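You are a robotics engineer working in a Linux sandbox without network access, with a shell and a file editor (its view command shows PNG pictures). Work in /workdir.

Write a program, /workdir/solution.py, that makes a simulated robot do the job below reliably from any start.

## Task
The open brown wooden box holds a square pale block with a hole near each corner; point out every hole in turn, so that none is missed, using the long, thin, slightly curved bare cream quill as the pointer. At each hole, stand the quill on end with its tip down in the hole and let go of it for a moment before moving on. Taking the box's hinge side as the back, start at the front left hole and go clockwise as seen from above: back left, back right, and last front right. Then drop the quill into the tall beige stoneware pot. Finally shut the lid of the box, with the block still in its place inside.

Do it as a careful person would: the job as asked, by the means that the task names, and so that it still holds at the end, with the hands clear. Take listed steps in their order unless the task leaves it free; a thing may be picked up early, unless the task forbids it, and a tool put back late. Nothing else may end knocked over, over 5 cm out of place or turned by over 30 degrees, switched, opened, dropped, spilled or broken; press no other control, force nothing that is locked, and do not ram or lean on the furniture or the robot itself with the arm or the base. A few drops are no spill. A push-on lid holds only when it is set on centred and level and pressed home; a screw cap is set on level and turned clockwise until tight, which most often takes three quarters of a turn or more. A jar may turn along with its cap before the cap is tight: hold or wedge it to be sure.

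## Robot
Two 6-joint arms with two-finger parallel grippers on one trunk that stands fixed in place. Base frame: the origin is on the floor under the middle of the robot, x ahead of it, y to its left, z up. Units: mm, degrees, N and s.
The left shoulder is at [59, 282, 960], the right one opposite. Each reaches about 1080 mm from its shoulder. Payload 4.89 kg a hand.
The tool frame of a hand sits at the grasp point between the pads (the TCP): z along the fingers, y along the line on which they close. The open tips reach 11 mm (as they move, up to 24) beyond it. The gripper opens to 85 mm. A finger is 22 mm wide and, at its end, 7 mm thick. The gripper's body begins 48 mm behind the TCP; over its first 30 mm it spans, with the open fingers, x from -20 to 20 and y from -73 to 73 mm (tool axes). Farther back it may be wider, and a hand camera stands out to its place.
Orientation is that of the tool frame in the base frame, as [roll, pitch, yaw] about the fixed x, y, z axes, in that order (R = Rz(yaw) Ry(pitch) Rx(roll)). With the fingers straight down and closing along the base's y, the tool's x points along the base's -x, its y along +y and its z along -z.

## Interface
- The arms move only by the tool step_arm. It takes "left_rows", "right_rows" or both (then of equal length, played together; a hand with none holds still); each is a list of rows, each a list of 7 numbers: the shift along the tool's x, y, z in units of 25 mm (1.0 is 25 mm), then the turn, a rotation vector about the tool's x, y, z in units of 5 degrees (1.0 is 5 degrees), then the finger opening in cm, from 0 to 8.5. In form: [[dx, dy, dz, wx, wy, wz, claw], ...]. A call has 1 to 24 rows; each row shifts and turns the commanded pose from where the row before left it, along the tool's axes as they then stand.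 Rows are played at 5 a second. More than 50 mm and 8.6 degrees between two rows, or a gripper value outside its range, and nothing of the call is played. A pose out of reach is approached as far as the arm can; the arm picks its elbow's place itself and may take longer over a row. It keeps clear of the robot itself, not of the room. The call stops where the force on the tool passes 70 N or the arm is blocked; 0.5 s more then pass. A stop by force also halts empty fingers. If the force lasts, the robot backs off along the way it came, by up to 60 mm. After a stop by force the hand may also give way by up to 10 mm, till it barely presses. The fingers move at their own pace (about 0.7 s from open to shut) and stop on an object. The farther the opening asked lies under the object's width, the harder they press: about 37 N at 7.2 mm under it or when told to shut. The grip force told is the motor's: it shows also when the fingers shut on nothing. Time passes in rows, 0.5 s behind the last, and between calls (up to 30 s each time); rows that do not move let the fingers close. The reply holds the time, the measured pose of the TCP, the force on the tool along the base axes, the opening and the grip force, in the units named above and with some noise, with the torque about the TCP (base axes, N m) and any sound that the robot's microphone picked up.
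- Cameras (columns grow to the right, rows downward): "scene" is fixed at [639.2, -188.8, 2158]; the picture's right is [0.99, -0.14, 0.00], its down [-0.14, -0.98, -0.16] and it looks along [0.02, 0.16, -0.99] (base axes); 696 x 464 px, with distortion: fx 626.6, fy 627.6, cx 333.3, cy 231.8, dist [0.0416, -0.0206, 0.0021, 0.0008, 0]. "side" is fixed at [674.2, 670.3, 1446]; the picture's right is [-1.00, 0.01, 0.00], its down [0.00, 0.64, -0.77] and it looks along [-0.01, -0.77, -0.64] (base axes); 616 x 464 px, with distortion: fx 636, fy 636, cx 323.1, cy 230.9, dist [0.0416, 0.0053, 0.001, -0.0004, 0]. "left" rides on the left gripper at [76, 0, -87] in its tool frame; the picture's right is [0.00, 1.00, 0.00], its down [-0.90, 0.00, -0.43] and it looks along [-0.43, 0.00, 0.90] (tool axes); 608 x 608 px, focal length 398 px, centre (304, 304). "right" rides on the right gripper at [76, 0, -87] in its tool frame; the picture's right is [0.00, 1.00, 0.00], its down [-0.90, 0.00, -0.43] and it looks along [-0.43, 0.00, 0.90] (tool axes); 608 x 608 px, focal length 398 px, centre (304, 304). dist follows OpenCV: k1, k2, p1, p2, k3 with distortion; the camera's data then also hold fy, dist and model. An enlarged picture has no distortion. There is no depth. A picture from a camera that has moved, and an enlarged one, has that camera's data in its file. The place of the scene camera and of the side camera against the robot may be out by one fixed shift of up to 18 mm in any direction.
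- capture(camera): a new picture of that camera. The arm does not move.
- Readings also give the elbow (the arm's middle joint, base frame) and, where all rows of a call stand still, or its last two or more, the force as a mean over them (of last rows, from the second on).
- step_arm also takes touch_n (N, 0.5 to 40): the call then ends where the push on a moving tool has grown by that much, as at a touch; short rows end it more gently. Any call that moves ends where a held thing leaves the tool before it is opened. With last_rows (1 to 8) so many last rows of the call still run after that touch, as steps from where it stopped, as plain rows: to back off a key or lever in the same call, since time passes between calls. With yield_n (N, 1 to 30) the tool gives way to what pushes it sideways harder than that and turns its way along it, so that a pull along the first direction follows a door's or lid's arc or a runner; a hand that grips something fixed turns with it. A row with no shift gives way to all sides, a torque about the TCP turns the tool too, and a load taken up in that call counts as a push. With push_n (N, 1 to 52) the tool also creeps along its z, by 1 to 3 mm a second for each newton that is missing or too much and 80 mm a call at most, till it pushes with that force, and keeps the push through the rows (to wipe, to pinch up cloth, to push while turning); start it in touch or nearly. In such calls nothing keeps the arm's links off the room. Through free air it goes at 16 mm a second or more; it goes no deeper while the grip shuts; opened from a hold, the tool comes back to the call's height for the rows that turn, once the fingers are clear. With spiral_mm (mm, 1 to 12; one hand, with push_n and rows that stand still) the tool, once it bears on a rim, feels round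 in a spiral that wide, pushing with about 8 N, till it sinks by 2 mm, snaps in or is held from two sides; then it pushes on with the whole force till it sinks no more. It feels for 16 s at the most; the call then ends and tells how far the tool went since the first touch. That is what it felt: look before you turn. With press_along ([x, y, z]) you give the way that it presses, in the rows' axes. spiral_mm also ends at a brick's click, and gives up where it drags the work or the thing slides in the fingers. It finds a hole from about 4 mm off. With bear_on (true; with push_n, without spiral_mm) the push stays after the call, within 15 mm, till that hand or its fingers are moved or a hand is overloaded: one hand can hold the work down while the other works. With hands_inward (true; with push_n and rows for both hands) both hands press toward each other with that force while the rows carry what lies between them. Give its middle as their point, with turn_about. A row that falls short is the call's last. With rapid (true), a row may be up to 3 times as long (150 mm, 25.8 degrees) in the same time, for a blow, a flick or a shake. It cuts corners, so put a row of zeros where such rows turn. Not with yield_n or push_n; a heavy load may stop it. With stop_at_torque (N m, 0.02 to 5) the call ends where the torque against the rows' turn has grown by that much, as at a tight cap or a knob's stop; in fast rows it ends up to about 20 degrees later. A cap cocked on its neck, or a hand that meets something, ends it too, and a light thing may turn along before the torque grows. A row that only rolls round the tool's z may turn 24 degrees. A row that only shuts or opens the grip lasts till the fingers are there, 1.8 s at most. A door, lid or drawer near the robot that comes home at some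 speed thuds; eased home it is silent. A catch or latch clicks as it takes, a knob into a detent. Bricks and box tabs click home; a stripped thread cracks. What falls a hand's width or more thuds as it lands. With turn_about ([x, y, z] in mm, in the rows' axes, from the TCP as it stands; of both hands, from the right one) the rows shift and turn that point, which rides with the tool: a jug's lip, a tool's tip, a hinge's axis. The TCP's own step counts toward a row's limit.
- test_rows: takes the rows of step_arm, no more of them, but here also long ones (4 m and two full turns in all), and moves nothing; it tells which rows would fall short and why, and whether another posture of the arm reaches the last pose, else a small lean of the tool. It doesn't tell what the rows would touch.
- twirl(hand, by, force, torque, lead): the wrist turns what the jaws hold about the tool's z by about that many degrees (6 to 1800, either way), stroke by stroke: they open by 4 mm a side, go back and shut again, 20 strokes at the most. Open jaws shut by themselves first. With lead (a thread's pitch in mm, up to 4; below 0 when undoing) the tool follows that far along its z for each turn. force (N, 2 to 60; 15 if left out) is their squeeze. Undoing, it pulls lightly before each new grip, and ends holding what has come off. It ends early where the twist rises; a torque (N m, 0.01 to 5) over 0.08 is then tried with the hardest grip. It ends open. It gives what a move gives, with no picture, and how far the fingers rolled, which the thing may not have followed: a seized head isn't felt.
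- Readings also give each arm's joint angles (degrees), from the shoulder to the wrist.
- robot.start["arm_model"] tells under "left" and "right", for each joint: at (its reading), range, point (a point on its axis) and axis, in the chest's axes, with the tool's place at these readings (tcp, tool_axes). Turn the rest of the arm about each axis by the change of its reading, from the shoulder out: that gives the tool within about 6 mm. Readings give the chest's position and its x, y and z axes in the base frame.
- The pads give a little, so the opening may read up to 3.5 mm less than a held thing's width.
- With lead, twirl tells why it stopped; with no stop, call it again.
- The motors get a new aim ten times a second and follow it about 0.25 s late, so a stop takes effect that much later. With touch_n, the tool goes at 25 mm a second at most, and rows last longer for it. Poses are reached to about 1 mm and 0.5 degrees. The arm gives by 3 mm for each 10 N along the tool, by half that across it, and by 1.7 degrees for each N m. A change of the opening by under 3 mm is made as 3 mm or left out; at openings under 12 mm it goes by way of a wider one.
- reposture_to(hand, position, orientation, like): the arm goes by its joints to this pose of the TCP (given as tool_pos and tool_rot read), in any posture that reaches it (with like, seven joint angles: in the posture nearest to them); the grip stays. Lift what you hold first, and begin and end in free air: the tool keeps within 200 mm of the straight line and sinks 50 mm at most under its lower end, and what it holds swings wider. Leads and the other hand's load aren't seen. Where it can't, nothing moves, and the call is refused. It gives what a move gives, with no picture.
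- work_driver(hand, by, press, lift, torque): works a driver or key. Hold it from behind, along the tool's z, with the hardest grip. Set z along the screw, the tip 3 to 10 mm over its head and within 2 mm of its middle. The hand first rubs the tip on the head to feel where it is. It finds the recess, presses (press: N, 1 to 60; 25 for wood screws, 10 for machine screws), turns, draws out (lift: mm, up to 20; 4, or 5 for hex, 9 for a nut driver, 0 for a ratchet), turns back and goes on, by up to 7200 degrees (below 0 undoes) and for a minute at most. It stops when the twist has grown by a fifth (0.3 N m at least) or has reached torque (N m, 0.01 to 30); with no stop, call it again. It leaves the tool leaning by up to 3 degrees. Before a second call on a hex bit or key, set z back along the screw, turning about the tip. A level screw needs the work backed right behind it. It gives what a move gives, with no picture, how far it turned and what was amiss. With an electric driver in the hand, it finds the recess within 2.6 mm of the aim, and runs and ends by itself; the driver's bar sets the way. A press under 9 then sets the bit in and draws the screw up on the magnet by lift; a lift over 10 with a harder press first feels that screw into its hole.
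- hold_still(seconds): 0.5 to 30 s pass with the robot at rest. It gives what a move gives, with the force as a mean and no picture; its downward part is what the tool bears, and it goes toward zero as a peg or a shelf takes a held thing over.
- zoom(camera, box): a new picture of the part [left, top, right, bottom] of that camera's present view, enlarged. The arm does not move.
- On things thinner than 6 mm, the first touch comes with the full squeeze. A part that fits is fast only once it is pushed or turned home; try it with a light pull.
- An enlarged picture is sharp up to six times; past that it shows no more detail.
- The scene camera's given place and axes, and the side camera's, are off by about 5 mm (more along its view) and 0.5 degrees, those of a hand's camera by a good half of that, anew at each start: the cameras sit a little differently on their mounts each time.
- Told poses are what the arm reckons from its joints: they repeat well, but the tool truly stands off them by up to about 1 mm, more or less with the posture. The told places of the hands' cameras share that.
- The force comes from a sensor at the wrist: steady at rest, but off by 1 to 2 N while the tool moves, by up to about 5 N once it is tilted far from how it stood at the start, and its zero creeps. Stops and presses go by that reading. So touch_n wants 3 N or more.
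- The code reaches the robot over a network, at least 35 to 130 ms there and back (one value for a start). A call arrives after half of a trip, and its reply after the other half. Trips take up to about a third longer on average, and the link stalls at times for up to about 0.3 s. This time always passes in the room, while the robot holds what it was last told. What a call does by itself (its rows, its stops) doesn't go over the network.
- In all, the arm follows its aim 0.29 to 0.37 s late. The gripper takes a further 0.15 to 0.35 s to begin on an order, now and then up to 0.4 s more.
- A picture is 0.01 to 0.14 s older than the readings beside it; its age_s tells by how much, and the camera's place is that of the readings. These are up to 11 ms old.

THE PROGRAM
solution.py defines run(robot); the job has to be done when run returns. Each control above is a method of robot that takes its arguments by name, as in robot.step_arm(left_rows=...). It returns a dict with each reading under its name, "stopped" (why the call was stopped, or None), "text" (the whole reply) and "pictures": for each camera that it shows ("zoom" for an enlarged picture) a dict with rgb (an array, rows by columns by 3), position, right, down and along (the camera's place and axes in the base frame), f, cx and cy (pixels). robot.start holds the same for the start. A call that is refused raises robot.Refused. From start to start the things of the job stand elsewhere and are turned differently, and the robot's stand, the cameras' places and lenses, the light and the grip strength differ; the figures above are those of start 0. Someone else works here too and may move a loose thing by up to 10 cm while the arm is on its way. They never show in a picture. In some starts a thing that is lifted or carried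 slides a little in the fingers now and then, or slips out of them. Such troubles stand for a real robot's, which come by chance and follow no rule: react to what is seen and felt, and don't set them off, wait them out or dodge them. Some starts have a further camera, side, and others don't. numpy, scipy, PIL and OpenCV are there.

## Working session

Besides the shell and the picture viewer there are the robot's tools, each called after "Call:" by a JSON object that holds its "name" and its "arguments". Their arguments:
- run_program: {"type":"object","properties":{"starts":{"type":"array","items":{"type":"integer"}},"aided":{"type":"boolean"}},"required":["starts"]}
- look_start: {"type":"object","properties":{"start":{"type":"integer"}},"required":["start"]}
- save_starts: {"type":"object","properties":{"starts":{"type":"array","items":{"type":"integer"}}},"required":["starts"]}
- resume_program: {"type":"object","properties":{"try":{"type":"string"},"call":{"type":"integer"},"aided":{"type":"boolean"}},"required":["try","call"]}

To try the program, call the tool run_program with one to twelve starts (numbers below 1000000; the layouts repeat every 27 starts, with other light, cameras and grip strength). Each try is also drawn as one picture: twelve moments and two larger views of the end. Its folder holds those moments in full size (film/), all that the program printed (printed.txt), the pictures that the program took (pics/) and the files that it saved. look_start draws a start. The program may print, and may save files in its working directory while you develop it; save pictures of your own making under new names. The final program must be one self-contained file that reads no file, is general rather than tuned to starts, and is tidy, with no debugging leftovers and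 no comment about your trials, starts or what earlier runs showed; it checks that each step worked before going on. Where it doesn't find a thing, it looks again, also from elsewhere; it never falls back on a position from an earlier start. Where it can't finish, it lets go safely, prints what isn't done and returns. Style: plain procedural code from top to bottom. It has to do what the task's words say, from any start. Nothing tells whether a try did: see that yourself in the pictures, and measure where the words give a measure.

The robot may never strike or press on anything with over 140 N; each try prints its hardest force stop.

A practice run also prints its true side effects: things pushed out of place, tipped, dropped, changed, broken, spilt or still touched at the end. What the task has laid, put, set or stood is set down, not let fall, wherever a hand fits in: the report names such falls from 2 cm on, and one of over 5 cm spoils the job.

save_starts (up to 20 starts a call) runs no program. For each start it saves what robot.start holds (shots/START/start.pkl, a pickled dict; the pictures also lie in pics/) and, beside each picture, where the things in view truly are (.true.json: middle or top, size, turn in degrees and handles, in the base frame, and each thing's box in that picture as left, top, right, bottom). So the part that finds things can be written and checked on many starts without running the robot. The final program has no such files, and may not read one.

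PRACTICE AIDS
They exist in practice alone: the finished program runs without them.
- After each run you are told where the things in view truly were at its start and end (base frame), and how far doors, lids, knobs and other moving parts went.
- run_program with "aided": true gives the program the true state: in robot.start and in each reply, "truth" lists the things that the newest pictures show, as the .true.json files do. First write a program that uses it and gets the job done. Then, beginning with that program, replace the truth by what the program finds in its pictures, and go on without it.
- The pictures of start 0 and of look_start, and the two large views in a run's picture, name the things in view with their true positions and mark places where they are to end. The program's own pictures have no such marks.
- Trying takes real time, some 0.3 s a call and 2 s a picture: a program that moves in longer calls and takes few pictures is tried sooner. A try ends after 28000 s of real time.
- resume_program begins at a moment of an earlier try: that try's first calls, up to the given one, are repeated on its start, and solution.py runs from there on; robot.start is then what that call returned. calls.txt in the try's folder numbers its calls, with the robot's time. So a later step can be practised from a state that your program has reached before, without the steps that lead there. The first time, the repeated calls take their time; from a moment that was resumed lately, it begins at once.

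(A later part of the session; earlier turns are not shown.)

```bash
cd /workdir; cat dev/p4_quillsee.py
```

```text
# ---------------------------------------------------------------- seeing the quill
#
# What is known of the quill is kept as marks (station, point, direction, doubt): the quill's middle line at that
# station lies level with the point along the direction, to within the doubt.

def hidden(view, points):
    """Which points the box, the pot, the block or a hand hide from the view."""
    eye = lens_frame(view)[0]
    rays, lengths = unit(eye - points), norm(eye - points)
    probes = points[:, None] + rays[:, None] * np.arange(2, 130, 3.0)[:, None]
    covered = (room_distance(probes.reshape(-1, 3)).reshape(len(points), -1) < 0.5).any(1)
    balls = view.arms[norm(view.arms[:, :3] - eye) > view.arms[:, 3] + 20]
    offsets = balls[None, :, :3] - points[:, None]
    nearest = np.clip((offsets * rays[:, None]).sum(2), 0, lengths[:, None])
    return covered | (norm(offsets - nearest[..., None] * rays[:, None]) < balls[:, 3]).any(1)


def trace(view, quill, spread, with_ends=True):
    """Look for the quill in the view, up to spread = (tip, bow, cut end, lengthwise) mm off its guessed pose."""
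    step, eye, axis = 0.2, lens_frame(view)[0], quill[1][:, 0]
    stations = np.arange(-spread[3] - 5, QUILL_LENGTH + spread[3] + 5, 0.5)
    points = place(quill, quill_line(stations))
    across = unit(np.cross(axis, points - eye))
    middle = int((1.3 * max(spread[0], spread[2]) + spread[1] + 5) / step)
    offsets = np.arange(-middle, middle + 1) * step
    image = paleness(smoothed(view, points[len(points) // 2], 0.2))
    sharp = sample(image, project(view, points[:, None] + offsets[:, None] * across[:, None]))
    strip = ndimage.convolve1d(sharp, np.full(7, 1 / 7), axis=0)

    # A bar has an edge on either side; one that is paler than its ground counts most.
    rise = np.nan_to_num(np.roll(strip, -3, 1) - np.roll(strip, 3, 1))
    radii = np.interp(stations, QUILL_X, np.maximum(QUILL_RADIUS, 1.4))
    rows, columns, reach = np.arange(len(stations))[:, None], np.arange(len(offsets)), np.round(radii / step).astype(int)[:, None]
    left, right = rise[rows, (columns - reach) % len(offsets)], -rise[rows, (columns + reach) % len(offsets)]
    bar = np.tanh(np.maximum(np.minimum(left, right), 0.4 * np.minimum(np.abs(left), np.abs(right))) / 0.04)

    share, bow = stations / QUILL_LENGTH, quill_line(stations)[:, 1] / max(QUILL_BOW)
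    shapes = np.array(list(itertools.product(*(np.arange(-s, s + 0.01, d) for s, d in zip(spread, (0.5, 1.0, 0.5))))))
    curves = np.round(shapes @ np.array([1 - share, bow, share])[:, ::6] / step).astype(int) + middle
    weight = ((stations > 0) & (stations < QUILL_LENGTH))[::6]
    best = shapes[(bar[rows[::6, 0], curves] @ weight).argmax()]
    curve = np.round(best @ [1 - share, bow, share] / step).astype(int) + middle

    # Each edge is then placed by itself.
    near = np.arange(-4, 5)
    edges = [(curve[:, None] + sign * reach + near)[rows[:, 0], np.abs(rise[rows, curve[:, None] + sign * reach + near]).argmax(1)]
             for sign in (-1, 1)]
    centres = points + across * ((offsets[edges[0]] + offsets[edges[1]]) / 2)[:, None]
    strength = bar[rows, curve[:, None] + np.arange(-2, 3)].max(1)
    in_view = np.isfinite(strip[rows[:, 0], curve]) & ~hidden(view, centres)

    # An end counts only where it shows against an even ground.
    ground = np.nan_to_num(np.mean([sharp[rows, curve[:, None] + sign * np.arange(14, 19)] for sign in (-1, 1)], (0, 2)))
    paler = np.nan_to_num(sharp[rows, curve[:, None] + np.arange(-3, 4)].mean(1) - ground)
    contrast, ends, slide = np.abs(paler), {}, 0.0
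    for station, inward in ((QUILL_LENGTH, -1), (0.0, 1)) if with_ends else ():
        places = np.flatnonzero(np.abs(stations - station) <= spread[3])
        inner, outer = (places[:, None] + sign * inward * np.arange(1, 9) for sign in (1, -1))
        drop = contrast[inner].mean(1) - contrast[outer].mean(1)
        even = np.abs(ground[inner].mean(1) - ground[outer].mean(1)) < 0.6 * drop
        last = [np.sum(strength[i::-inward][3:33] > 0.6) < 4 for i in places]
        drop *= even & last & in_view[inner].all(1) & in_view[outer].all(1)
        if drop.max() > 0.04:
            end = places[drop.argmax()]
            point = points[end] + across[end] * offsets[curve[end]]
            slant = abs(axis @ unit(point - eye))
            ends[station] = point + inward * axis * QUILL_RADIUS[0] * slant / np.sqrt(1.05 - slant ** 2)
            slide = (ends[station] - points[end]) @ axis + stations[end] - station

    on_quill = in_view & (stations - slide > 2) & (stations - slide < QUILL_LENGTH - 2)
    found = on_quill & (strength > 0.45)
    marks = [(stations[i] - slide, centres[i], unit(np.cross(axis, centres[i] - eye)), 0.35 / strength[i])
             for i in np.flatnonzero(found) if i % 4 == 0]
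    marks += [(station, point, unit(np.cross(np.cross(axis, point - eye), point - eye)), 0.4) for station, point in ends.items()]
    return SimpleNamespace(marks=marks, ends=ends, seen=found.sum() / 2, open=on_quill.sum() / 2, stations=stations[found] - slide,
                           widths=(edges[1] - edges[0])[found] * step, pale=(found & (paler > 0.08)).sum() / 2)


def ties(station, point, doubts, directions=np.eye(3)):
    return [(station, point, direction, doubt) for direction, doubt in zip(directions.T, doubts)]


def fit_quill(marks, guess):
    """The quill's pose that suits the marks best."""
    stations, points, directions, doubts = (np.array(column) for column in zip(*marks))
    share, arch = stations / QUILL_LENGTH, max(QUILL_BOW)
    blend = np.column_stack([1 - share, quill_line(stations)[:, 1] / arch, share])

    def misfit(x):
        tip, bow, end = x.reshape(3, 3)
        shape = [(norm(end - tip) - QUILL_LENGTH) / 0.5, (norm(bow) - arch) / 0.4, bow @ unit(end - tip) / 0.1]
        return np.r_[((blend @ x.reshape(3, 3) - points) * directions).sum(1) / doubts, shape]

    start = np.r_[guess[0], arch * guess[1][:, 1], place(guess, [QUILL_LENGTH, 0, 0])]
    rough = optimize.least_squares(misfit, start, loss="soft_l1").x
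    tip, bow, end = optimize.least_squares(misfit, rough, loss="cauchy", f_scale=1.5).x.reshape(3, 3)
    return tip, axes(end - tip, bow)[:, [2, 0, 1]]


def measure_quill(views, guess, spread, known, with_ends=(True,) * 4):
    """The quill's pose from the views and the marks known beforehand, and what each view showed of it."""
    loose = [mark for station in (0, 60, 120) for mark in ties(station, place(guess, quill_line(station)), [15] * 3)]
    quill = guess
    for reach in (spread, (2, 1, 2, max(spread[3] / 2, 3)), (1, 1, 1, 3)):
        traces = [trace(view, quill, reach, flag) for view, flag in zip(views, with_ends)]
        marks = [mark for t in traces if t.seen > 12 for mark in t.marks]
        quill = fit_quill(marks + known + loose, quill)
    return quill, traces


def spot_quill(view, frame, half):
    """Likely frames of the quill lying in the frame's plane: bare pale lines as long as it is, the clearest first."""
    image, grid = top_view(view, frame, half, 1.0)
    pale = cv2.GaussianBlur(paleness(image), (0, 0), 0.8)
    size = int(norm(pale.shape))
    headings, scores = np.arange(0, 180, 4), []
    for heading in headings:
        matrix = cv2.getRotationMatrix2D((pale.shape[1] / 2, pale.shape[0] / 2), -float(heading), 1)
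        matrix[:, 2] += (size - np.array(pale.shape[::-1])) / 2
        strip = cv2.blur(np.nan_to_num(cv2.warpAffine(pale, matrix, (size, size), borderValue=np.nan), nan=2), (1, 7))
        left, right, far_left, far_right = (np.roll(strip, n, 1) for n in (5, -5, 16, -16))
        ridge = np.tanh(np.maximum(strip - np.maximum(left, right) - 0.02, 0) / 0.07)
        vane = np.minimum(np.maximum(np.abs(left - far_left), np.abs(right - far_right)) + np.abs(left - right), 0.2) / 0.2
        body = cv2.blur(cv2.dilate(ridge * (1 - 0.4 * vane), np.ones((1, 5))), (3, 110))
        beyond = cv2.blur(cv2.dilate(ridge, np.ones((1, 7))), (3, 14))
        score = body - 0.3 * (np.roll(beyond, 72, 0) + np.roll(beyond, -72, 0))
        scores.append(cv2.warpAffine(score, matrix, pale.shape[::-1], flags=cv2.WARP_INVERSE_MAP | cv2.INTER_LINEAR))
    found = []
    for i, j in peaks(np.max(scores, 0), 4, 30, 0.45):
        spin = frame[1] @ turn(headings[np.argmax([score[i, j] for score in scores])] * UP)
        found.append((grid[i, j] - spin @ [QUILL_LENGTH / 2, 1.5, 0], spin))
        RAW.append((grid[i, j], np.max(scores, 0)[i, j]))
    return found


def reversed_quill(quill):
    return compose(quill, (np.array([QUILL_LENGTH, 0, 0]), turn([0, 180, 0])))


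def on_bench():
    return [(station, (S.table + 1.9) * UP, UP, 0.3) for station in (0, 60, 120)]


def shape_error(seen, reverse=False):
    """How far the widths that were seen are from the quill's, in mm."""
    stations = QUILL_LENGTH - seen.stations if reverse else seen.stations
    misfit = seen.widths - 2 * np.interp(stations, QUILL_X, QUILL_RADIUS)
    return np.abs(misfit - np.clip(np.median(misfit), -0.3, 0.3)).mean()


def identify_quill(view, guess):
    """The quill's pose if it is the quill that lies on the bench near the guess; else None.

    Among the feathers behind the box only a shaft with both its ends in sight will do.
    """
    quill, (seen,) = measure_quill([view], guess, (7, 5, 7, 12), on_bench())
    if seen.seen > 60 and shape_error(seen, True) < shape_error(seen):
        quill, (seen,) = measure_quill([view], reversed_quill(quill), (2, 1, 2, 6), on_bench())
    slack = [abs((point - place(quill, quill_line(station))) @ quill[1][:, 0]) for station, point in seen.ends.items()]
    DBG('ident', view, place(quill, [60, 1.5, 0]), heading_of(quill[1][:, 0]), seen.seen, seen.open, np.array(slack), seen.seen > 5 and round(shape_error(seen), 2))
    if seen.seen < 95 or not slack or max(slack) > 3:
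        return None
    beside_box = place(quill, [60, 0, 0])[0] < S.box[0][0] + FREE_STRIP[1] + 20
    return quill if shape_error(seen) < (0.34 if len(slack) == 2 else 0.25 * beside_box) else None


def pale_lines(view, point):
    """A picture that is near 1 on pale bars as wide as the quill would be at the point, and 0 elsewhere."""
    pale = paleness(smoothed(view, point, 0.7))
    reach = 4.5 * view.focal[0] / norm(point - view.told[0])
    ridge = np.max([pale - np.maximum(moved(pale, u * reach), moved(pale, -u * reach)) for u in compass(12)[:6]], 0)
    return np.tanh(np.maximum(ridge - 0.02, 0) / 0.07).astype(np.float32)


def spot_fallen(views, middle):
    """Likely frames of the quill in any position around the middle: pale lines on which the views agree."""
    step, corner = 2.0, np.array([middle[0] - 150, middle[1] - 170, S.table + 2])
    grid = corner + step * np.indices((150, 170, 80)).transpose(1, 2, 3, 0).reshape(150 * 170, 80, 3)
    votes = [np.nan_to_num(sample(pale_lines(view, middle), project(view, grid))) for view in views]
    votes = np.sort(votes, 0)[:-1].mean(0).ravel()
    strong = np.argsort(-votes)[:20000]
    strong = strong[room_distance(grid.reshape(-1, 3)[strong]) > 0.5]
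    volume = np.zeros(len(votes))
    volume[strong] = votes[strong]
    volume = ndimage.maximum_filter(volume.reshape(150, 170, 80), 2)
    a, b = grid.reshape(-1, 3)[np.random.default_rng(0).choice(strong[:3000], (2, 60000))]
    a, b = (ends[np.abs(norm(a - b) - 70) < 40][:15000] for ends in (a, b))
    lines = (a + b)[:, None] / 2 + unit(b - a)[:, None] * np.arange(-110, 111, step)[:, None]
    along = ndimage.map_coordinates(volume, np.moveaxis((lines - corner) / step + 0.5, -1, 0), order=1)
    scores, found = ndimage.uniform_filter1d(along, int(QUILL_LENGTH / step), mode="constant"), []
    centres, best = lines[np.arange(len(lines)), scores.argmax(1)], scores.max(1)
    while len(found) < 5 and best.max() > 0.12:
        centre, axis = centres[best.argmax()], unit(b - a)[best.argmax()]
        RAW.append((centre, axis, best.max()))
        found.append((centre - axis * QUILL_LENGTH / 2, axes(axis, np.array([0.3, 0.2, 1]))[:, [2, 0, 1]]))
        best[(norm(np.cross(centres - centre, axis)) < 8) & (np.abs(unit(b - a) @ axis) > 0.95)] = 0
    return found


def identify_fallen(views, guess):
    """The quill's pose if it is the quill that the views show near the guess; else None."""
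    quill, traces = measure_quill(views, guess, (6, 6, 6, 16), [])
    good = [t for t in traces if t.seen > 0.55 * t.open and t.pale > 25]
    if len(good) >= 2 and sum(shape_error(t, True) - shape_error(t) for t in good) < 0:
        quill, traces = measure_quill(views, reversed_quill(quill), (2, 1, 2, 8), [])
        good = [t for t in traces if t.seen > 0.55 * t.open and t.pale > 25]
    points = quill_balls(quill)[:, :3]
    DBG('fallen', place(quill, [60, 1.5, 0]), quill[1][:, 0], [(float(t.seen), float(t.open), float(t.pale), list(t.ends), t.seen > 5 and round(float(shape_error(t)), 2)) for t in traces], room_distance(points).min(), points[:, 2].min() - S.table)
    resting = -3 < min(room_distance(points).min(), points[:, 2].min() - S.table) < 8
    return quill if len(good) >= 3 and resting and np.median([shape_error(t) for t in good]) < 0.35 else None
```

```bash
cd /workdir; cat dev/p5_pick.py
```

```text
# ---------------------------------------------------------------- taking the quill

def held_quill():
    return compose(pose_of(S.holder), S.grasp)


def upright_pose(grasp, tip, heading):
    """The tool's pose that holds the quill on end with its tip at the point, the fingers pointing at the heading."""
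    orientation = axes(UP, level(heading)) @ axes(tangent(grasp, 20), UP).T
    return tip - orientation @ grasp[0], orientation


def hole_heading(hand, grasp, number):
    """The heading at which the hand can best stand the quill in the hole, or None."""
    hole, best = place(S.block, HOLES[number]), (3.0, None)
    straight = heading_of(S.box[1][:, 0])
    for heading in straight + np.arange(-60, 61, 5):
        joints = [solve_arm(hand, upright_pose(grasp, hole + height * UP, heading)) for height in (-HOLE_DEPTH, HOVER)]
        if all(q is not None for q in joints):
            balls = arm_balls(hand, joints[0], GRIP_OPENING)[0]
            room = min((room_distance(balls[:, :3]) - balls[:, 3]).min(), (balls[:, 2] - balls[:, 3]).min() - S.table - 15)
            merit = min(room, 12) + 0.1 * min(joints[0][2], joints[1][2], 45) - 0.03 * abs(heading - straight)
            if room > 2 and merit > best[0]:
                best = merit, heading
    return best[1]


def pot_entry(hand, grasp):
    """The heading at which the hand gets the upright quill deepest into the pot, and the tip's place then; or None."""
    straight = heading_of(S.pot - S.arms[hand].base)
    for height, heading in itertools.product(range(12, 75, 4), straight + np.array([0, 20, -20, 40, -40, 60, -60, 80, -80])):
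        tip = np.array([*S.pot[:2], S.table + height])
        poses = [upright_pose(grasp, tip + rise * UP, heading) for rise in (0, 50, POT_HEIGHT + 35 - height)]
        if all(is_free(hand, pose, PICK_OPENING, (40, 7, 0, -99)) for pose in poses):
            return heading, tip
    return None


def suits(hand, grasp, goal):
    """Whether the hand, so holding the quill, can take it to the goal: a hole's number or "pot"."""
    if grasp[0][0] < 55:
        return False
    return (pot_entry(hand, grasp) if goal == "pot" else hole_heading(hand, grasp, goal)) is not None


def lying_pose(quill, station, lean, swerve):
    """The tool's pose that pinches the lying quill at the station, and the quill's pose in the fingers then.

    The fingers lean towards the tip; with a swerve near 180 the hand is turned round.
    """
    point = place(quill, quill_line(station)) * [1, 1, 0] + S.table * UP
    ahead = unit(turn(swerve * UP) @ -tangent(quill, station) * [1, 1, 0])
    orientation = axes(ahead * np.sin(np.radians(lean)) - UP * np.cos(np.radians(lean)), ahead)
    pose = point - orientation @ [-FINGER_HALF * np.sign(lean), 0, FINGER_END], orientation
    spin = turn(((swerve + 90) % 180 - 90) * UP)
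    return pose, compose(inverse(pose), (point + spin @ (quill[0] - point), spin @ quill[1]))


def gets_down_to(hand, pose):
    resting = arm_balls(OTHER[hand], solve_arm(OTHER[hand], S.home[OTHER[hand]]), 85)[0]
    return all(is_free(hand, shifted(pose, rise * UP), PICK_OPENING, (-5, 4, 15, -99), resting) for rise in (0, 80, 40))


def working_grip(quill, goal, swerves=(0, 6, -6, 12, -12)):
    """A hand and a grip near the cut end, leaning so that the fingers will slope down over the box's rim; or None."""
    hands = sorted(HANDS, key=lambda hand: norm(S.arms[hand].base - (S.pot if goal == "pot" else S.block[0])))
    for swerve, lean, hand in itertools.product(swerves, (20, 15, 26), hands):
        pose, grasp = lying_pose(quill, GRIP_STATION, lean, swerve)
        if gets_down_to(hand, pose) and suits(hand, grasp, goal):
            return hand, (GRIP_STATION, lean, swerve)
    return None


def any_grip(quill):
    """A hand and a grip that will do to carry the quill to a handier place."""
    leans, stations = (0, 12, -12, 25, -25, 40, 55), (60, 80, 40, 100, 20, 110, 10)
    for off, lean, station, about, hand in itertools.product((0, 12, -12, 24, -24), leans, stations, (0, 180), HANDS):
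        if gets_down_to(hand, lying_pose(quill, station, lean, about + off)[0]):
            return hand, (station, lean, about + off)
    raise Trouble("no hand can get at the quill")


def quill_in(view, frame, half):
    """The quill's pose if it lies on that part of the bench in the camera's present view; else None."""
    for guess in spot_quill(view, frame, half):
        quill = identify_quill(look_closely(view.camera, place(guess, quill_line([0, QUILL_LENGTH])), 22), guess)
        if quill is not None:
            return quill
    return None


def find_quill():
    """The pose of the quill, which lies on the bench unless it has fallen into the box or against something."""
    middle = S.block[0] if S.lost is None or norm((S.lost - S.block[0])[:2]) < 120 else np.array([*S.lost[:2], S.block[0][2]])
    in_box = S.lost is not None and np.all(np.abs(local(S.box, S.lost)[:2]) < BOX_HALF + 10)
    quill = find_fallen(middle) if in_box else None
    for count, view in enumerate(overviews(S.lost) if quill is None else ()):
        quill = quill_in(view, *footprint(view, S.table + 2))
        if quill is None and count == 2 and S.lost is not None and not in_box:
            quill = find_fallen(middle)
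        if quill is not None:
            break
    if quill is None:
        raise Trouble("the quill isn't found")
    return quill


def find_fallen(middle):
    views = []
    for hand, offset, roll in (("left", (-130, 50, 300), 0), ("left", (-40, 190, 300), 70),
                               ("right", (-10, -40, 340), -60), ("right", (-40, -190, 300), 70)):
        pose = viewing_pose(hand, middle + offset, middle + 30 * UP, roll)
        if pose is not None:
            set_fingers(hand, 85)
            travel(hand, pose)
            views.append(look_closely(hand, middle + 30 * UP, 125))
            follow_block(views[-1])
    DBG('search', *views)
    found = (identify_fallen(views, guess) for guess in spot_fallen(views, middle))
    return next((quill for quill in found if quill is not None), None)


def follow_quill(hand, quill, spread, with_end):
    """The lying quill measured anew from above it; None if it no longer lies there."""
    view = look_closely(hand, place(quill, quill_line([0, QUILL_LENGTH])), 14)
    quill, (seen,) = measure_quill([view], quill, (spread, 2, spread, 6), on_bench() + [(0, quill[0], quill[1][:, 0], 3)])
    DBG('lying', view, place(quill, [60, 1.5, 0]), heading_of(quill[1][:, 0]), seen.seen, seen.open, list(seen.ends))
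    return quill if seen.seen > max(0.8 * seen.open, 45) and (seen.ends or not with_end) else None


def approach_quill(quill, goal):
    """Bring a hand just above the lying quill, looking again on the way down since it may be moved."""
    for _ in range(4):
        hand, grip = working_grip(quill, goal) or any_grip(quill)
        DBG('grip', hand, grip)
        set_fingers(hand, PICK_OPENING)
        for height, spread in ((80, 6), (14, 3)):
            pose = lying_pose(quill, *grip)[0]
            travel(hand, shifted(pose, height * UP))
            last, quill = quill, follow_quill(hand, quill, spread, height > 50)
            if quill is None:
                break
        else:
            return hand, *lying_pose(quill, *grip)
        travel(hand, raised(hand, pose, 170))
        quill = quill_in(look(hand), (place(last, [60, 0, 0]), np.eye(3)), [190, 190])
        if quill is None:
            break
    raise Trouble("the quill is no longer where it was seen")


def touch_down(hand, pose):
    """Lower the finger tips till they rest on the bench."""
    glide(hand, shifted(pose, 5 * UP), step=10, rest=2)
    glide(hand, shifted(pose, -4 * UP), step=1, rest=0, touch_n=3)


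def pinch(hand, grasp, way_back):
    """Shut the fingers on the quill; if they miss it, draw them back."""
    opening = S.opening[hand]
    set_fingers(hand, 1)
    if not holds(hand):
        set_fingers(hand, opening)
        glide(hand, shifted(pose_of(hand), way_back), step=10, rest=3)
        raise Trouble("the fingers missed the quill")
    say(hand, 'pinched')
    S.holder, S.grasp, S.standing, S.lost = hand, grasp, None, None


def away_from_edge(hand, pose):
    """Poses that raise the quill and bring it in line with the box, where there is bench all round it."""
    off = S.box[0][0] - place(compose(pose, S.grasp), [60, 0, 0])[0]
    for share in (1, 0.6, 0.3, 0):
        inward = shifted(pose, share * (off - np.clip(off, -20, 60)) * level(0) + 10 * UP)
        way = line(pose, inward, 20) + line(inward, shifted(inward, 45 * UP), 20)
        if all(is_free(hand, step, 1, (5, 10, 15, -99), other_balls(hand)) for step in way):
            break
    return way


def pick_lying(quill, goal):
    hand, pose, grasp = approach_quill(quill, goal)
    touch_down(hand, pose)
    play(hand, [shifted(pose_of(hand), -1.2 * UP)], rest=0)
    pinch(hand, grasp, 60 * UP)
    clear = shifted(pose, 15 * UP)
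    play(hand, line(pose_of(hand), clear, 5) + away_from_edge(hand, clear))


def fallen_grip(quill):
    """The hand and pose with the most room to take the quill where it has come to rest."""
    best = 0.0, None
    for station, slant, roll, flip in itertools.product(range(12, 109, 8), (90, 75, 105, 60, 120), range(0, 360, 20), (1, -1)):
        along = tangent(quill, station)
        inward = turn(roll * along) @ axes(along, np.array([0.1, 0, -1]))[:, 0]
        orientation = axes(inward * np.sin(np.radians(slant)) - along * np.cos(np.radians(slant)), -flip * along)
        if orientation[2, 2] > -0.25:
            continue
        pose = place(quill, quill_line(station)) - (FINGER_END - 4) * orientation[:, 2], orientation
        balls = hand_balls(PICK_OPENING)
        points = place(pose, balls[:, :3])
        room = (np.minimum(room_distance(points), points[:, 2] - S.table) - balls[:, 3]).min()
        merit = min(room + 3, 11) - 0.04 * abs(slant - 90) - 2 * (1 + orientation[2, 2]) - 0.02 * abs(station - 60)
        for hand in HANDS:
            if merit > best[0] and all(is_free(hand, shifted(pose, shift), PICK_OPENING, (-3, -3, 0, -99))
                                       for shift in (0, -20 * orientation[:, 2], -50 * orientation[:, 2], 90 * UP)):
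                best = merit, (hand, pose)
    if best[1] is None:
        raise Trouble("no hand can get at the fallen quill")
    DBG('fgrip', best[0], best[1][0], best[1][1][0] - S.block[0], best[1][1][1][:, 2], best[1][1][1][:, 0])
    return best[1]


def pick_fallen(quill):
    hand, pose = fallen_grip(quill)
    back, axis = -50 * pose[1][:, 2], quill[1][:, 0]
    set_fingers(hand, PICK_OPENING)
    S.standing = quill
    travel(hand, shifted(pose, back))
    S.standing = None
    glide(hand, shifted(pose, back / 4), step=8, rest=2)
    glide(hand, shifted(pose, -back / 15), step=2, rest=0, touch_n=3)
    say(hand, 'reached', pose_of(hand)[0] - pose[0])
    pinch(hand, compose(inverse(pose_of(hand)), quill), back)
    tool = pose_of(hand)
    out = shifted(tool, 16 * (axis * np.sign(axis[2]) if abs(axis[2]) > 0.85 else UP))
    play(hand, line(tool, out, 4) + line(out, shifted(tool, 90 * UP), 12))


def laying_pose(middle, heading):
    """The tool's pose that holds the quill level over the point, with the finger tips on the bench."""
    orientation = axes(level(heading), UP) @ axes(S.grasp[1][:, 0], -UP).T
    position = middle - orientation @ place(S.grasp, [60, 0, 0])
    position[2] = S.table - min(orientation[2] @ [x, 0, FINGER_END] for x in (-FINGER_HALF, FINGER_HALF))
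    return position, orientation


def handy_place(hand, goal):
    """The tool's pose that lays the held quill on free bench between the things, where a working grip takes it."""
    near, far = S.box[0][0] + FREE_STRIP
    now = place(held_quill(), [60, 0, 0]) * [1, 1, 0] + (S.table + 2) * UP
    choices = itertools.product(range(-180, 181, 30), range(-300, 301, 30), range(-180, 180, 20))
    off = now[0] - S.box[0][0] + 30
    for x, y, spin in sorted(choices, key=lambda c: np.hypot(c[0], c[1]) + 0.5 * abs(c[2]) + 2 * max(abs(off + c[0]) - 45, 0)):
        middle, heading = now + [x, y, 0], heading_of(held_quill()[1][:, 0]) + spin
        lying = [(middle + off * level(0) - 60 * level(heading + off), turn((heading + off) * UP)) for off in (0, 9, -9)]
        points = quill_balls(lying[0])[:, :3]
        if near < points[:, 0].min() and points[:, 0].max() < far and room_distance(points).min() > 30:
            pose = laying_pose(middle, heading)
            if gets_down_to(hand, pose) and (goal is None or all(working_grip(quill, goal, (0,)) for quill in lying)):
                return pose
    raise Trouble("there is no free place to lay the quill")


def lay_down(goal):
    hand = S.holder
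    pose = handy_place(hand, goal)
    travel(hand, shifted(pose, 50 * UP))
    touch_down(hand, pose)
    say(hand, 'laid', pose_of(hand)[0] - pose[0], place(held_quill(), [60, 0, 0]))
    S.holder = None
    set_fingers(hand, PICK_OPENING)
    glide(hand, shifted(pose, 60 * UP), step=15)


def standing_grips(quill, hands):
    """Ways (hand, pose, grasp) to take the standing quill near its top, with the fingers sloping down."""
    point, along = place(quill, quill_line(GRIP_STATION)), tangent(quill, GRIP_STATION)
    straight = heading_of(S.box[1][:, 0])
    for hand, slant, heading in itertools.product(hands, (50, 60, 70, 80), sorted(range(-60, 61, 10), key=abs)):
        forward = axes(along, level(straight + heading))[:, 0]
        orientation = axes(forward * np.sin(np.radians(slant)) - along * np.cos(np.radians(slant)), -along)
        pose = point - GRIP_DEPTH * orientation[:, 2], orientation
        if all(is_free(hand, shifted(pose, shift), GRIP_OPENING, (15, 4, 0, -99))
               for shift in (0, -40 * orientation[:, 2], HOVER * UP)):
            yield hand, pose, compose(inverse(pose), quill)
```

```bash
cd /workdir; cat dev/p6_holes.py dev/p7_end.py
```

```text
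# ---------------------------------------------------------------- pointing out the holes

def both_views(hand, points, margin):
    """The points as the working hand and the watching one see them; the block's place is corrected on the way."""
    own = look_closely(hand, points, margin)
    watch = look_closely(OTHER[hand], np.vstack([points, place(S.block, 1.2 * HOLES)]), margin)
    if not follow_block(watch):
        check_box(OTHER[hand])
    return own, watch


def measure_grasp(hand, spread, with_tip):
    """See with both cameras how the quill sits in the fingers. Its tip shows well only above the box."""
    tool, guess = pose_of(hand), held_quill()
    stations = np.arange(QUILL_LENGTH)
    station = stations[norm(place(S.grasp, quill_line(stations)) - [0, 0, GRIP_DEPTH + 5]).argmin()]
    known = ties(station, place(tool, place(S.grasp, quill_line(station)) * [1, 0, 1]), [6, 2, 6], tool[1])
    views = both_views(hand, place(guess, quill_line([0, station])), 8 + spread[0])
    quill, traces = measure_quill(views, guess, spread, known, (with_tip, False))
    grasp = compose(inverse(tool), quill)
    DBG('grasp', *views, 'moved', grasp[0] - S.grasp[0], 'pinch', place(grasp, quill_line(station)), [(float(t.seen), float(t.open), list(t.ends)) for t in traces])
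    if any(t.seen < min(30, 0.5 * t.open) for t in traces):
        raise Trouble("the quill isn't seen in the fingers")
    S.grasp = grasp


def tip_in_box():
    return bool(np.all(np.abs(local(S.box, held_quill()[0])[:2]) < BOX_HALF))


def lift_out(hand):
    """If the quill's tip is in the box, raise it above the rim."""
    rise = S.block[0][2] + HOVER - held_quill()[0][2]
    if rise > 5 and tip_in_box():
        glide(hand, raised(hand, pose_of(hand), rise), step=15)


def insert(hand, number):
    """Bring the quill's tip down to the bottom of the hole, feeling to either side if it lands on the edge."""
    def over(height, aside=0.0):
        return upright_pose(S.grasp, place(S.block, HOLES[number] + [0, S.bias[hand] + aside, height]), heading)

    heading = hole_heading(hand, S.grasp, number)
    way = line(pose_of(hand), over(SKIM), 8)
    from_above = S.doubtful or not tip_in_box() or not all(is_free(hand, pose, S.opening[hand], (15, 1, 0, -99)) for pose in way)
    S.doubtful, asides = True, [0, 1.6, -1.6, 0, 3.0, -3.0]
    for _ in range(8):
        if from_above:
            lift_out(hand)
            travel(hand, over(HOVER))
            check_box(OTHER[hand])
            measure_grasp(hand, (25, 4, 8, 20), True)
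            way = line(pose_of(hand), over(HOVER), 8) + line(over(HOVER), over(55), 15) + line(over(55), over(SKIM), 8)
        play(hand, way, rest=2)
        measure_grasp(hand, (10, 2, 4, 0), False)
        glide(hand, over(SKIM - 2, asides[0]), step=2)
        touched = glide(hand, over(-HOLE_DEPTH - 7, asides[0]), step=1.3, rest=0, touch_n=3.5)
        depth = S.block[0][2] - held_quill()[0][2]
        say(hand, 'in', number, asides[0], held_quill()[0] - place(S.block, HOLES[number]))
        if touched and abs(depth - HOLE_DEPTH) < 4.5:
            S.bias[hand], S.doubtful = np.clip(S.bias[hand] + asides[0], -2.5, 2.5), False
            return
        way, on_edge = line(pose_of(hand), shifted(pose_of(hand), (SKIM + depth) * UP), 4), abs(depth) < 2.5
        asides = asides[int(on_edge):]
        from_above = not on_edge or len(asides) == 3
        if not asides:
            break
    raise Trouble("the tip doesn't go into the hole")


def let_go(hand, number):
    """Lean the quill a little, as it will by itself in the wide hole, then open the fingers and draw them back."""
    hole, tool = place(S.block, HOLES[number]), pose_of(hand)
    lean, pivot = turn(6 * unit(np.cross(tool[1][:, 2], UP))), hole - 7 * UP
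    play(hand, line(tool, (pivot + lean @ (tool[0] - pivot) + UP, lean @ tool[1]), 3))
    S.holder, S.standing, S.hole, S.worker = None, held_quill(), number, hand
    set_fingers(hand, GRIP_OPENING + 8)
    tool = pose_of(hand)
    glide(hand, shifted(tool, -45 * unit(tool[1][:, 2] - 0.3 * UP)), step=10, rest=8)


def measure_standing(hand):
    """See with both cameras how the quill stands in its hole."""
    hole = place(S.block, HOLES[S.hole])
    guess = hole - HOLE_DEPTH * UP, axes(UP, S.standing[1][:, 1])[:, [2, 0, 1]]
    views = both_views(hand, place(guess, quill_line([10, QUILL_LENGTH])), 30)
    hole = place(S.block, HOLES[S.hole])
    seated = ties(0, hole - HOLE_DEPTH * UP, [1.2, 1.2, 0.6]) + ties(HOLE_DEPTH, hole, [0.8, 0.8, 1])
    quill, traces = measure_quill(views, guess, (3, 6, 30, 4), seated)
    DBG('stand', *views, quill[0] - hole, quill[1][:, 0], [(float(t.seen), float(t.open), list(t.ends)) for t in traces])
    astray = norm(place(quill, quill_line(HOLE_DEPTH)) - hole) > 4 or quill[1][2, 0] < 0.92
    if astray or any(t.seen < min(30, 0.5 * t.open) for t in traces):
        S.standing, S.lost = None, hole
        raise Trouble("the quill doesn't stand in the hole")
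    S.standing, S.unsure = quill, False


def draw_out(goal):
    """Take the standing quill, with a hand that can bring it to the goal, and lift it out of the box."""
    grips = list(standing_grips(S.standing, (S.worker, OTHER[S.worker])))
    if not grips:
        raise Trouble("no hand can get at the standing quill")
    hand, pose, grasp = next((grip for grip in grips if suits(grip[0], grip[2], goal)), grips[0])
    set_fingers(hand, GRIP_OPENING)
    travel(hand, shifted(pose, -40 * pose[1][:, 2]))
    if hand != S.worker or S.unsure:
        S.worker, before = hand, S.standing
        post_watcher(OTHER[hand])
        measure_standing(hand)
        pose = shifted(pose, place(S.standing, quill_line(GRIP_STATION)) - place(before, quill_line(GRIP_STATION)))
    S.unsure = True
    glide(hand, pose, step=8, rest=2)
    pinch(hand, compose(inverse(pose), S.standing), -45 * pose[1][:, 2])
    out = shifted(pose, 22 * tangent(held_quill(), 10))
    upright = upright_pose(S.grasp, place(S.block, HOLES[S.hole]) + SKIM * UP, heading_of(pose[1][:, 2]))
    play(hand, line(pose_of(hand), out, 3) + line(out, upright, 6))


def pick_up(goal):
    """Find the quill and take it, however it lies or stands."""
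    quill, S.doubtful = find_quill(), True
    gaps = norm(place(S.block, HOLES) - place(quill, quill_line(HOLE_DEPTH)))
    if gaps.min() < 6 and quill[1][2, 0] > 0.95:
        S.standing, S.hole, S.unsure = quill, gaps.argmin(), True
        draw_out(goal)
    elif place(quill, quill_line([0, QUILL_LENGTH]))[:, 2].max() < S.table + 6 and room_distance(quill_balls(quill)[:, :3]).max() > 8:
        pick_lying(quill, goal)
    else:
        pick_fallen(quill)


def fetch(goal):
    """Get the quill into a hand that can take it to the goal; tells which hand."""
    if S.standing is not None:
        draw_out(goal)
    for _ in range(4):
        if S.holder is None:
            pick_up(goal)
        if suits(S.holder, S.grasp, goal):
            return S.holder
        lay_down(goal)
    raise Trouble("no grip on the quill will do")


def point_out(number):
    hand = fetch(number)
    insert(hand, number)
    let_go(hand, number)
    measure_standing(hand)


# ---------------------------------------------------------------- the pot

def watch_pot(hand):
    """See with this hand's camera where the pot now stands; tells whether it is still where it was."""
    before, pose = S.pot, pot_watching_pose(hand)
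    if pose is not None:
        set_fingers(hand, 85)
        travel(hand, pose)
    if not follow_pot(look(hand)) or norm(S.pot - before) > 20:
        find_pot()
    return norm(S.pot - before) < 6


def leans_in_pot(view):
    """How long a piece of the quill the view shows running from the pot's floor up to its wall."""
    tip, seen = S.pot - (POT_HEIGHT - 10) * UP, []
    for x, y in compass(14):
        aside = np.array([x, y, 0]) * (POT_MOUTH - 2)
        quill = tip, axes(S.pot + aside - tip, aside)[:, [2, 0, 1]]
        seen.append(trace(view, quill, (14, 4, 8, 0), False).seen)
    DBG('inpot', view, np.array(seen))
    return max(seen)


def seen_in_pot():
    for hand, offset in itertools.product(sorted(HANDS, key=lambda hand: norm(pose_of(hand)[0] - S.pot)), ((-25, 0), (0, 25))):
        pose = viewing_pose(hand, S.pot + [*offset, 240], S.pot)
        if pose is not None:
            set_fingers(hand, 85)
            travel(hand, pose)
            if leans_in_pot(look_closely(hand, S.pot, 50)) > 70:
                return True
    return False


def drop_in_pot():
    """Lower the quill into the pot as far as the hand allows, and let it go."""
    if S.lost is not None and norm((S.lost - S.pot)[:2]) < 100 and seen_in_pot():
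        return
    hand = fetch("pot")
    lift_out(hand)
    watch_pot(OTHER[hand])
    for _ in range(3):
        entry = pot_entry(hand, S.grasp)
        if entry is None:
            raise Trouble("the hand can't get at the pot")
        heading, tip = entry
        travel(hand, upright_pose(S.grasp, S.pot + 35 * UP, heading))
        if watch_pot(OTHER[hand]):
            break
    tip[:2] = S.pot[:2]
    above, inside = upright_pose(S.grasp, S.pot + 25 * UP, heading), upright_pose(S.grasp, tip, heading)
    glide(hand, above, step=10)
    glide(hand, inside, step=5, touch_n=3.5)
    say(hand, 'pot', held_quill()[0] - tip, tip)
    if held_quill()[0][2] > tip[2] + 40:
        glide(hand, above, step=10)
        lay_down(None)
        raise Trouble("the quill doesn't go into the pot")
    S.holder, S.lost = None, tip
    set_fingers(hand, PICK_OPENING)
    play(hand, [], rest=3)
    glide(hand, shifted(pose_of(hand), 50 * UP - 20 * pose_of(hand)[1][:, 2]), step=10)
    if not seen_in_pot():
        raise Trouble("the quill isn't seen in the pot")


# ---------------------------------------------------------------- the lid

def knob_pose(angle, lean, gap=0.0):
    """The tool's pose with the knob between the finger tips. The hand turns with the lid as far as the bench allows."""
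    orientation = S.box[1] @ turn([0, 180 - min(90 - angle + lean, 70), 0])
    return place(lid_frame(angle), KNOB + [0, 0, gap + 0.15 * abs(lean)]) - 14 * orientation[:, 2], orientation


def behind_lid(lean):
    """The poses just above the lid's edge and beside its knob, both well behind its face."""
    beside = knob_pose(S.lid, lean, 8)
    return shifted(beside, -36 * lid_frame(S.lid)[1][:, 0]), beside


def lid_is_shut(hand):
    """Whether both cameras see the lid's knob where it is with the lid down."""
    knob = place(lid_frame(0), KNOB)
    travel(hand, viewing_pose(hand, place(S.box, [-170, 0, 260]), knob) or S.home[hand])
    post_watcher(OTHER[hand])
    around, votes = np.indices((29, 29, 41)).transpose(1, 2, 3, 0).reshape(29 * 29, 41, 3) - [14, 14, 10], []
    for view in (look(hand), look(OTHER[hand])):
        shade, reach = np.log(smoothed(view, knob, 2.0)[..., 1] + 6), 11 * view.focal[0] / norm(knob - view.told[0])
        brighter = shade - np.max([moved(shade, u * reach) for u in compass(10)], 0)
        votes.append(np.nan_to_num(sample(brighter, project(view, knob + around)), nan=-1).ravel())
        DBG('knobview', view)
    best = np.sum(votes, 0).argmax()
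    DBG('knobseen', around.reshape(-1, 3)[best], np.array(votes)[:, best])
    return np.min(votes, 0)[best] > 0.2 and around.reshape(-1, 3)[best, 2] < 6


def shut_lid():
    """Take the lid by its knob and lead it down."""
    hands = sorted(HANDS, key=lambda hand: norm(S.arms[hand].base - S.box[0]))
    if S.lid < 45:
        if lid_is_shut(hands[0]):
            return
        if measure_box([look(hand) for hand in HANDS], range(48, 106, 3))[1] < 0.5:
            S.lid = 0.0
            raise Trouble("the lid is seen neither shut nor open")
    check_box(hands[1])
    if norm(local(S.box, S.block[0])[:2]) > 25:
        raise Trouble("the block isn't in its place")
    choices = [(hand, lean) for hand in hands for lean in range(-4, 25, 2)
               if all(solve_arm(hand, shifted(pose, 6 * S.box[1][:, 0])) is not None for pose in behind_lid(lean))]
    if not choices:
        raise Trouble("no hand can get at the lid's knob")
    hand, lean = choices[0]
    set_fingers(hand, 30)
    travel(hand, behind_lid(lean)[0])
    post_watcher(OTHER[hand])
    if measure_box([look(hand), look(OTHER[hand])], S.lid + np.arange(-12, 13, 3))[1] < 0.5:
        raise Trouble("the lid isn't where it was")
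    above, beside = behind_lid(lean)
    glide(hand, above, step=8)
    if glide(hand, beside, step=3, touch_n=4):
        glide(hand, above, step=8)
        raise Trouble("the fingers touch the lid's edge")
    start = S.lid - 2
    glide(hand, knob_pose(start, lean), step=3, rest=2)
    set_fingers(hand, 9)
    say(hand, 'knob', lean)
    try:
        if not 10 < S.reading[hand + "_gripper_width"] < 14:
            raise Trouble("the fingers missed the knob")
        S.lid = 0.0
        play(hand, [knob_pose(angle, lean) for angle in np.arange(start - 3, 12, -3)])
        say(hand, 'low')
        play(hand, [knob_pose(angle, lean) for angle in np.arange(12, -4, -1)], rest=0, touch_n=5)
        say(hand, 'down', pose_of(hand)[0] - knob_pose(0, lean)[0])
    finally:
        set_fingers(hand, 30)
        glide(hand, shifted(pose_of(hand), 45 * unit(0.8 * UP - pose_of(hand)[1][:, 2])), step=10)
    if not lid_is_shut(hand):
        raise Trouble("the lid isn't seen to be shut")


# ---------------------------------------------------------------- the job

def take_stock():
    """After a mishap: find out whether the quill is still in the fingers."""
    hand, S.holder = S.holder, None
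    if hand is not None:
        play(hand, [], rest=3)
        if holds(hand):
            S.holder = hand
        else:
            S.lost = place(compose(pose_of(hand), S.grasp), [60, 0, 0])
            glide(hand, raised(hand, pose_of(hand), 40), step=15)
            set_fingers(hand, PICK_OPENING)


def attempt(step, *arguments):
    """Try the step till it works, or till the same trouble keeps coming back."""
    troubles = []
    while True:
        try:
            if troubles:
                take_stock()
            return step(*arguments)
        except Trouble as trouble:
            print("Trouble:", trouble)
            TROUBLE(step.__name__, trouble)
            troubles.append(str(trouble))
            if len(troubles) == 14 or str(trouble) != SLIPPED and troubles.count(str(trouble)) == 3:
                raise


def put_away():
    if S.holder is not None:
        lift_out(S.holder)
        lay_down(None)


def withdraw():
    """Lay down the quill if it is still held, and take both hands back."""
    for step in [(put_away,)] + [(travel, hand, S.home[hand]) for hand in HANDS]:
        try:
            attempt(*step)
        except Trouble:
            print("The hands couldn't be cleared.")


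def run(robot):
    begin(robot)
    steps = [("finding the box", find_box), ("finding the pot", find_pot)]
    steps += [("pointing out the %s hole" % name, point_out, number) for number, name in enumerate(HOLE_NAMES)]
    steps += [("dropping the quill into the pot", drop_in_pot), ("shutting the lid", shut_lid)]
    try:
        while steps:
            attempt(*steps[0][1:])
            DBG('done', steps[0][0], S.reading['t'])
            steps.pop(0)
        print("Done.")
    except (Trouble, robot.Refused) as trouble:
        print("Not done (%s): %s." % (trouble, ", ".join(step[0] for step in steps)))
    withdraw()
```

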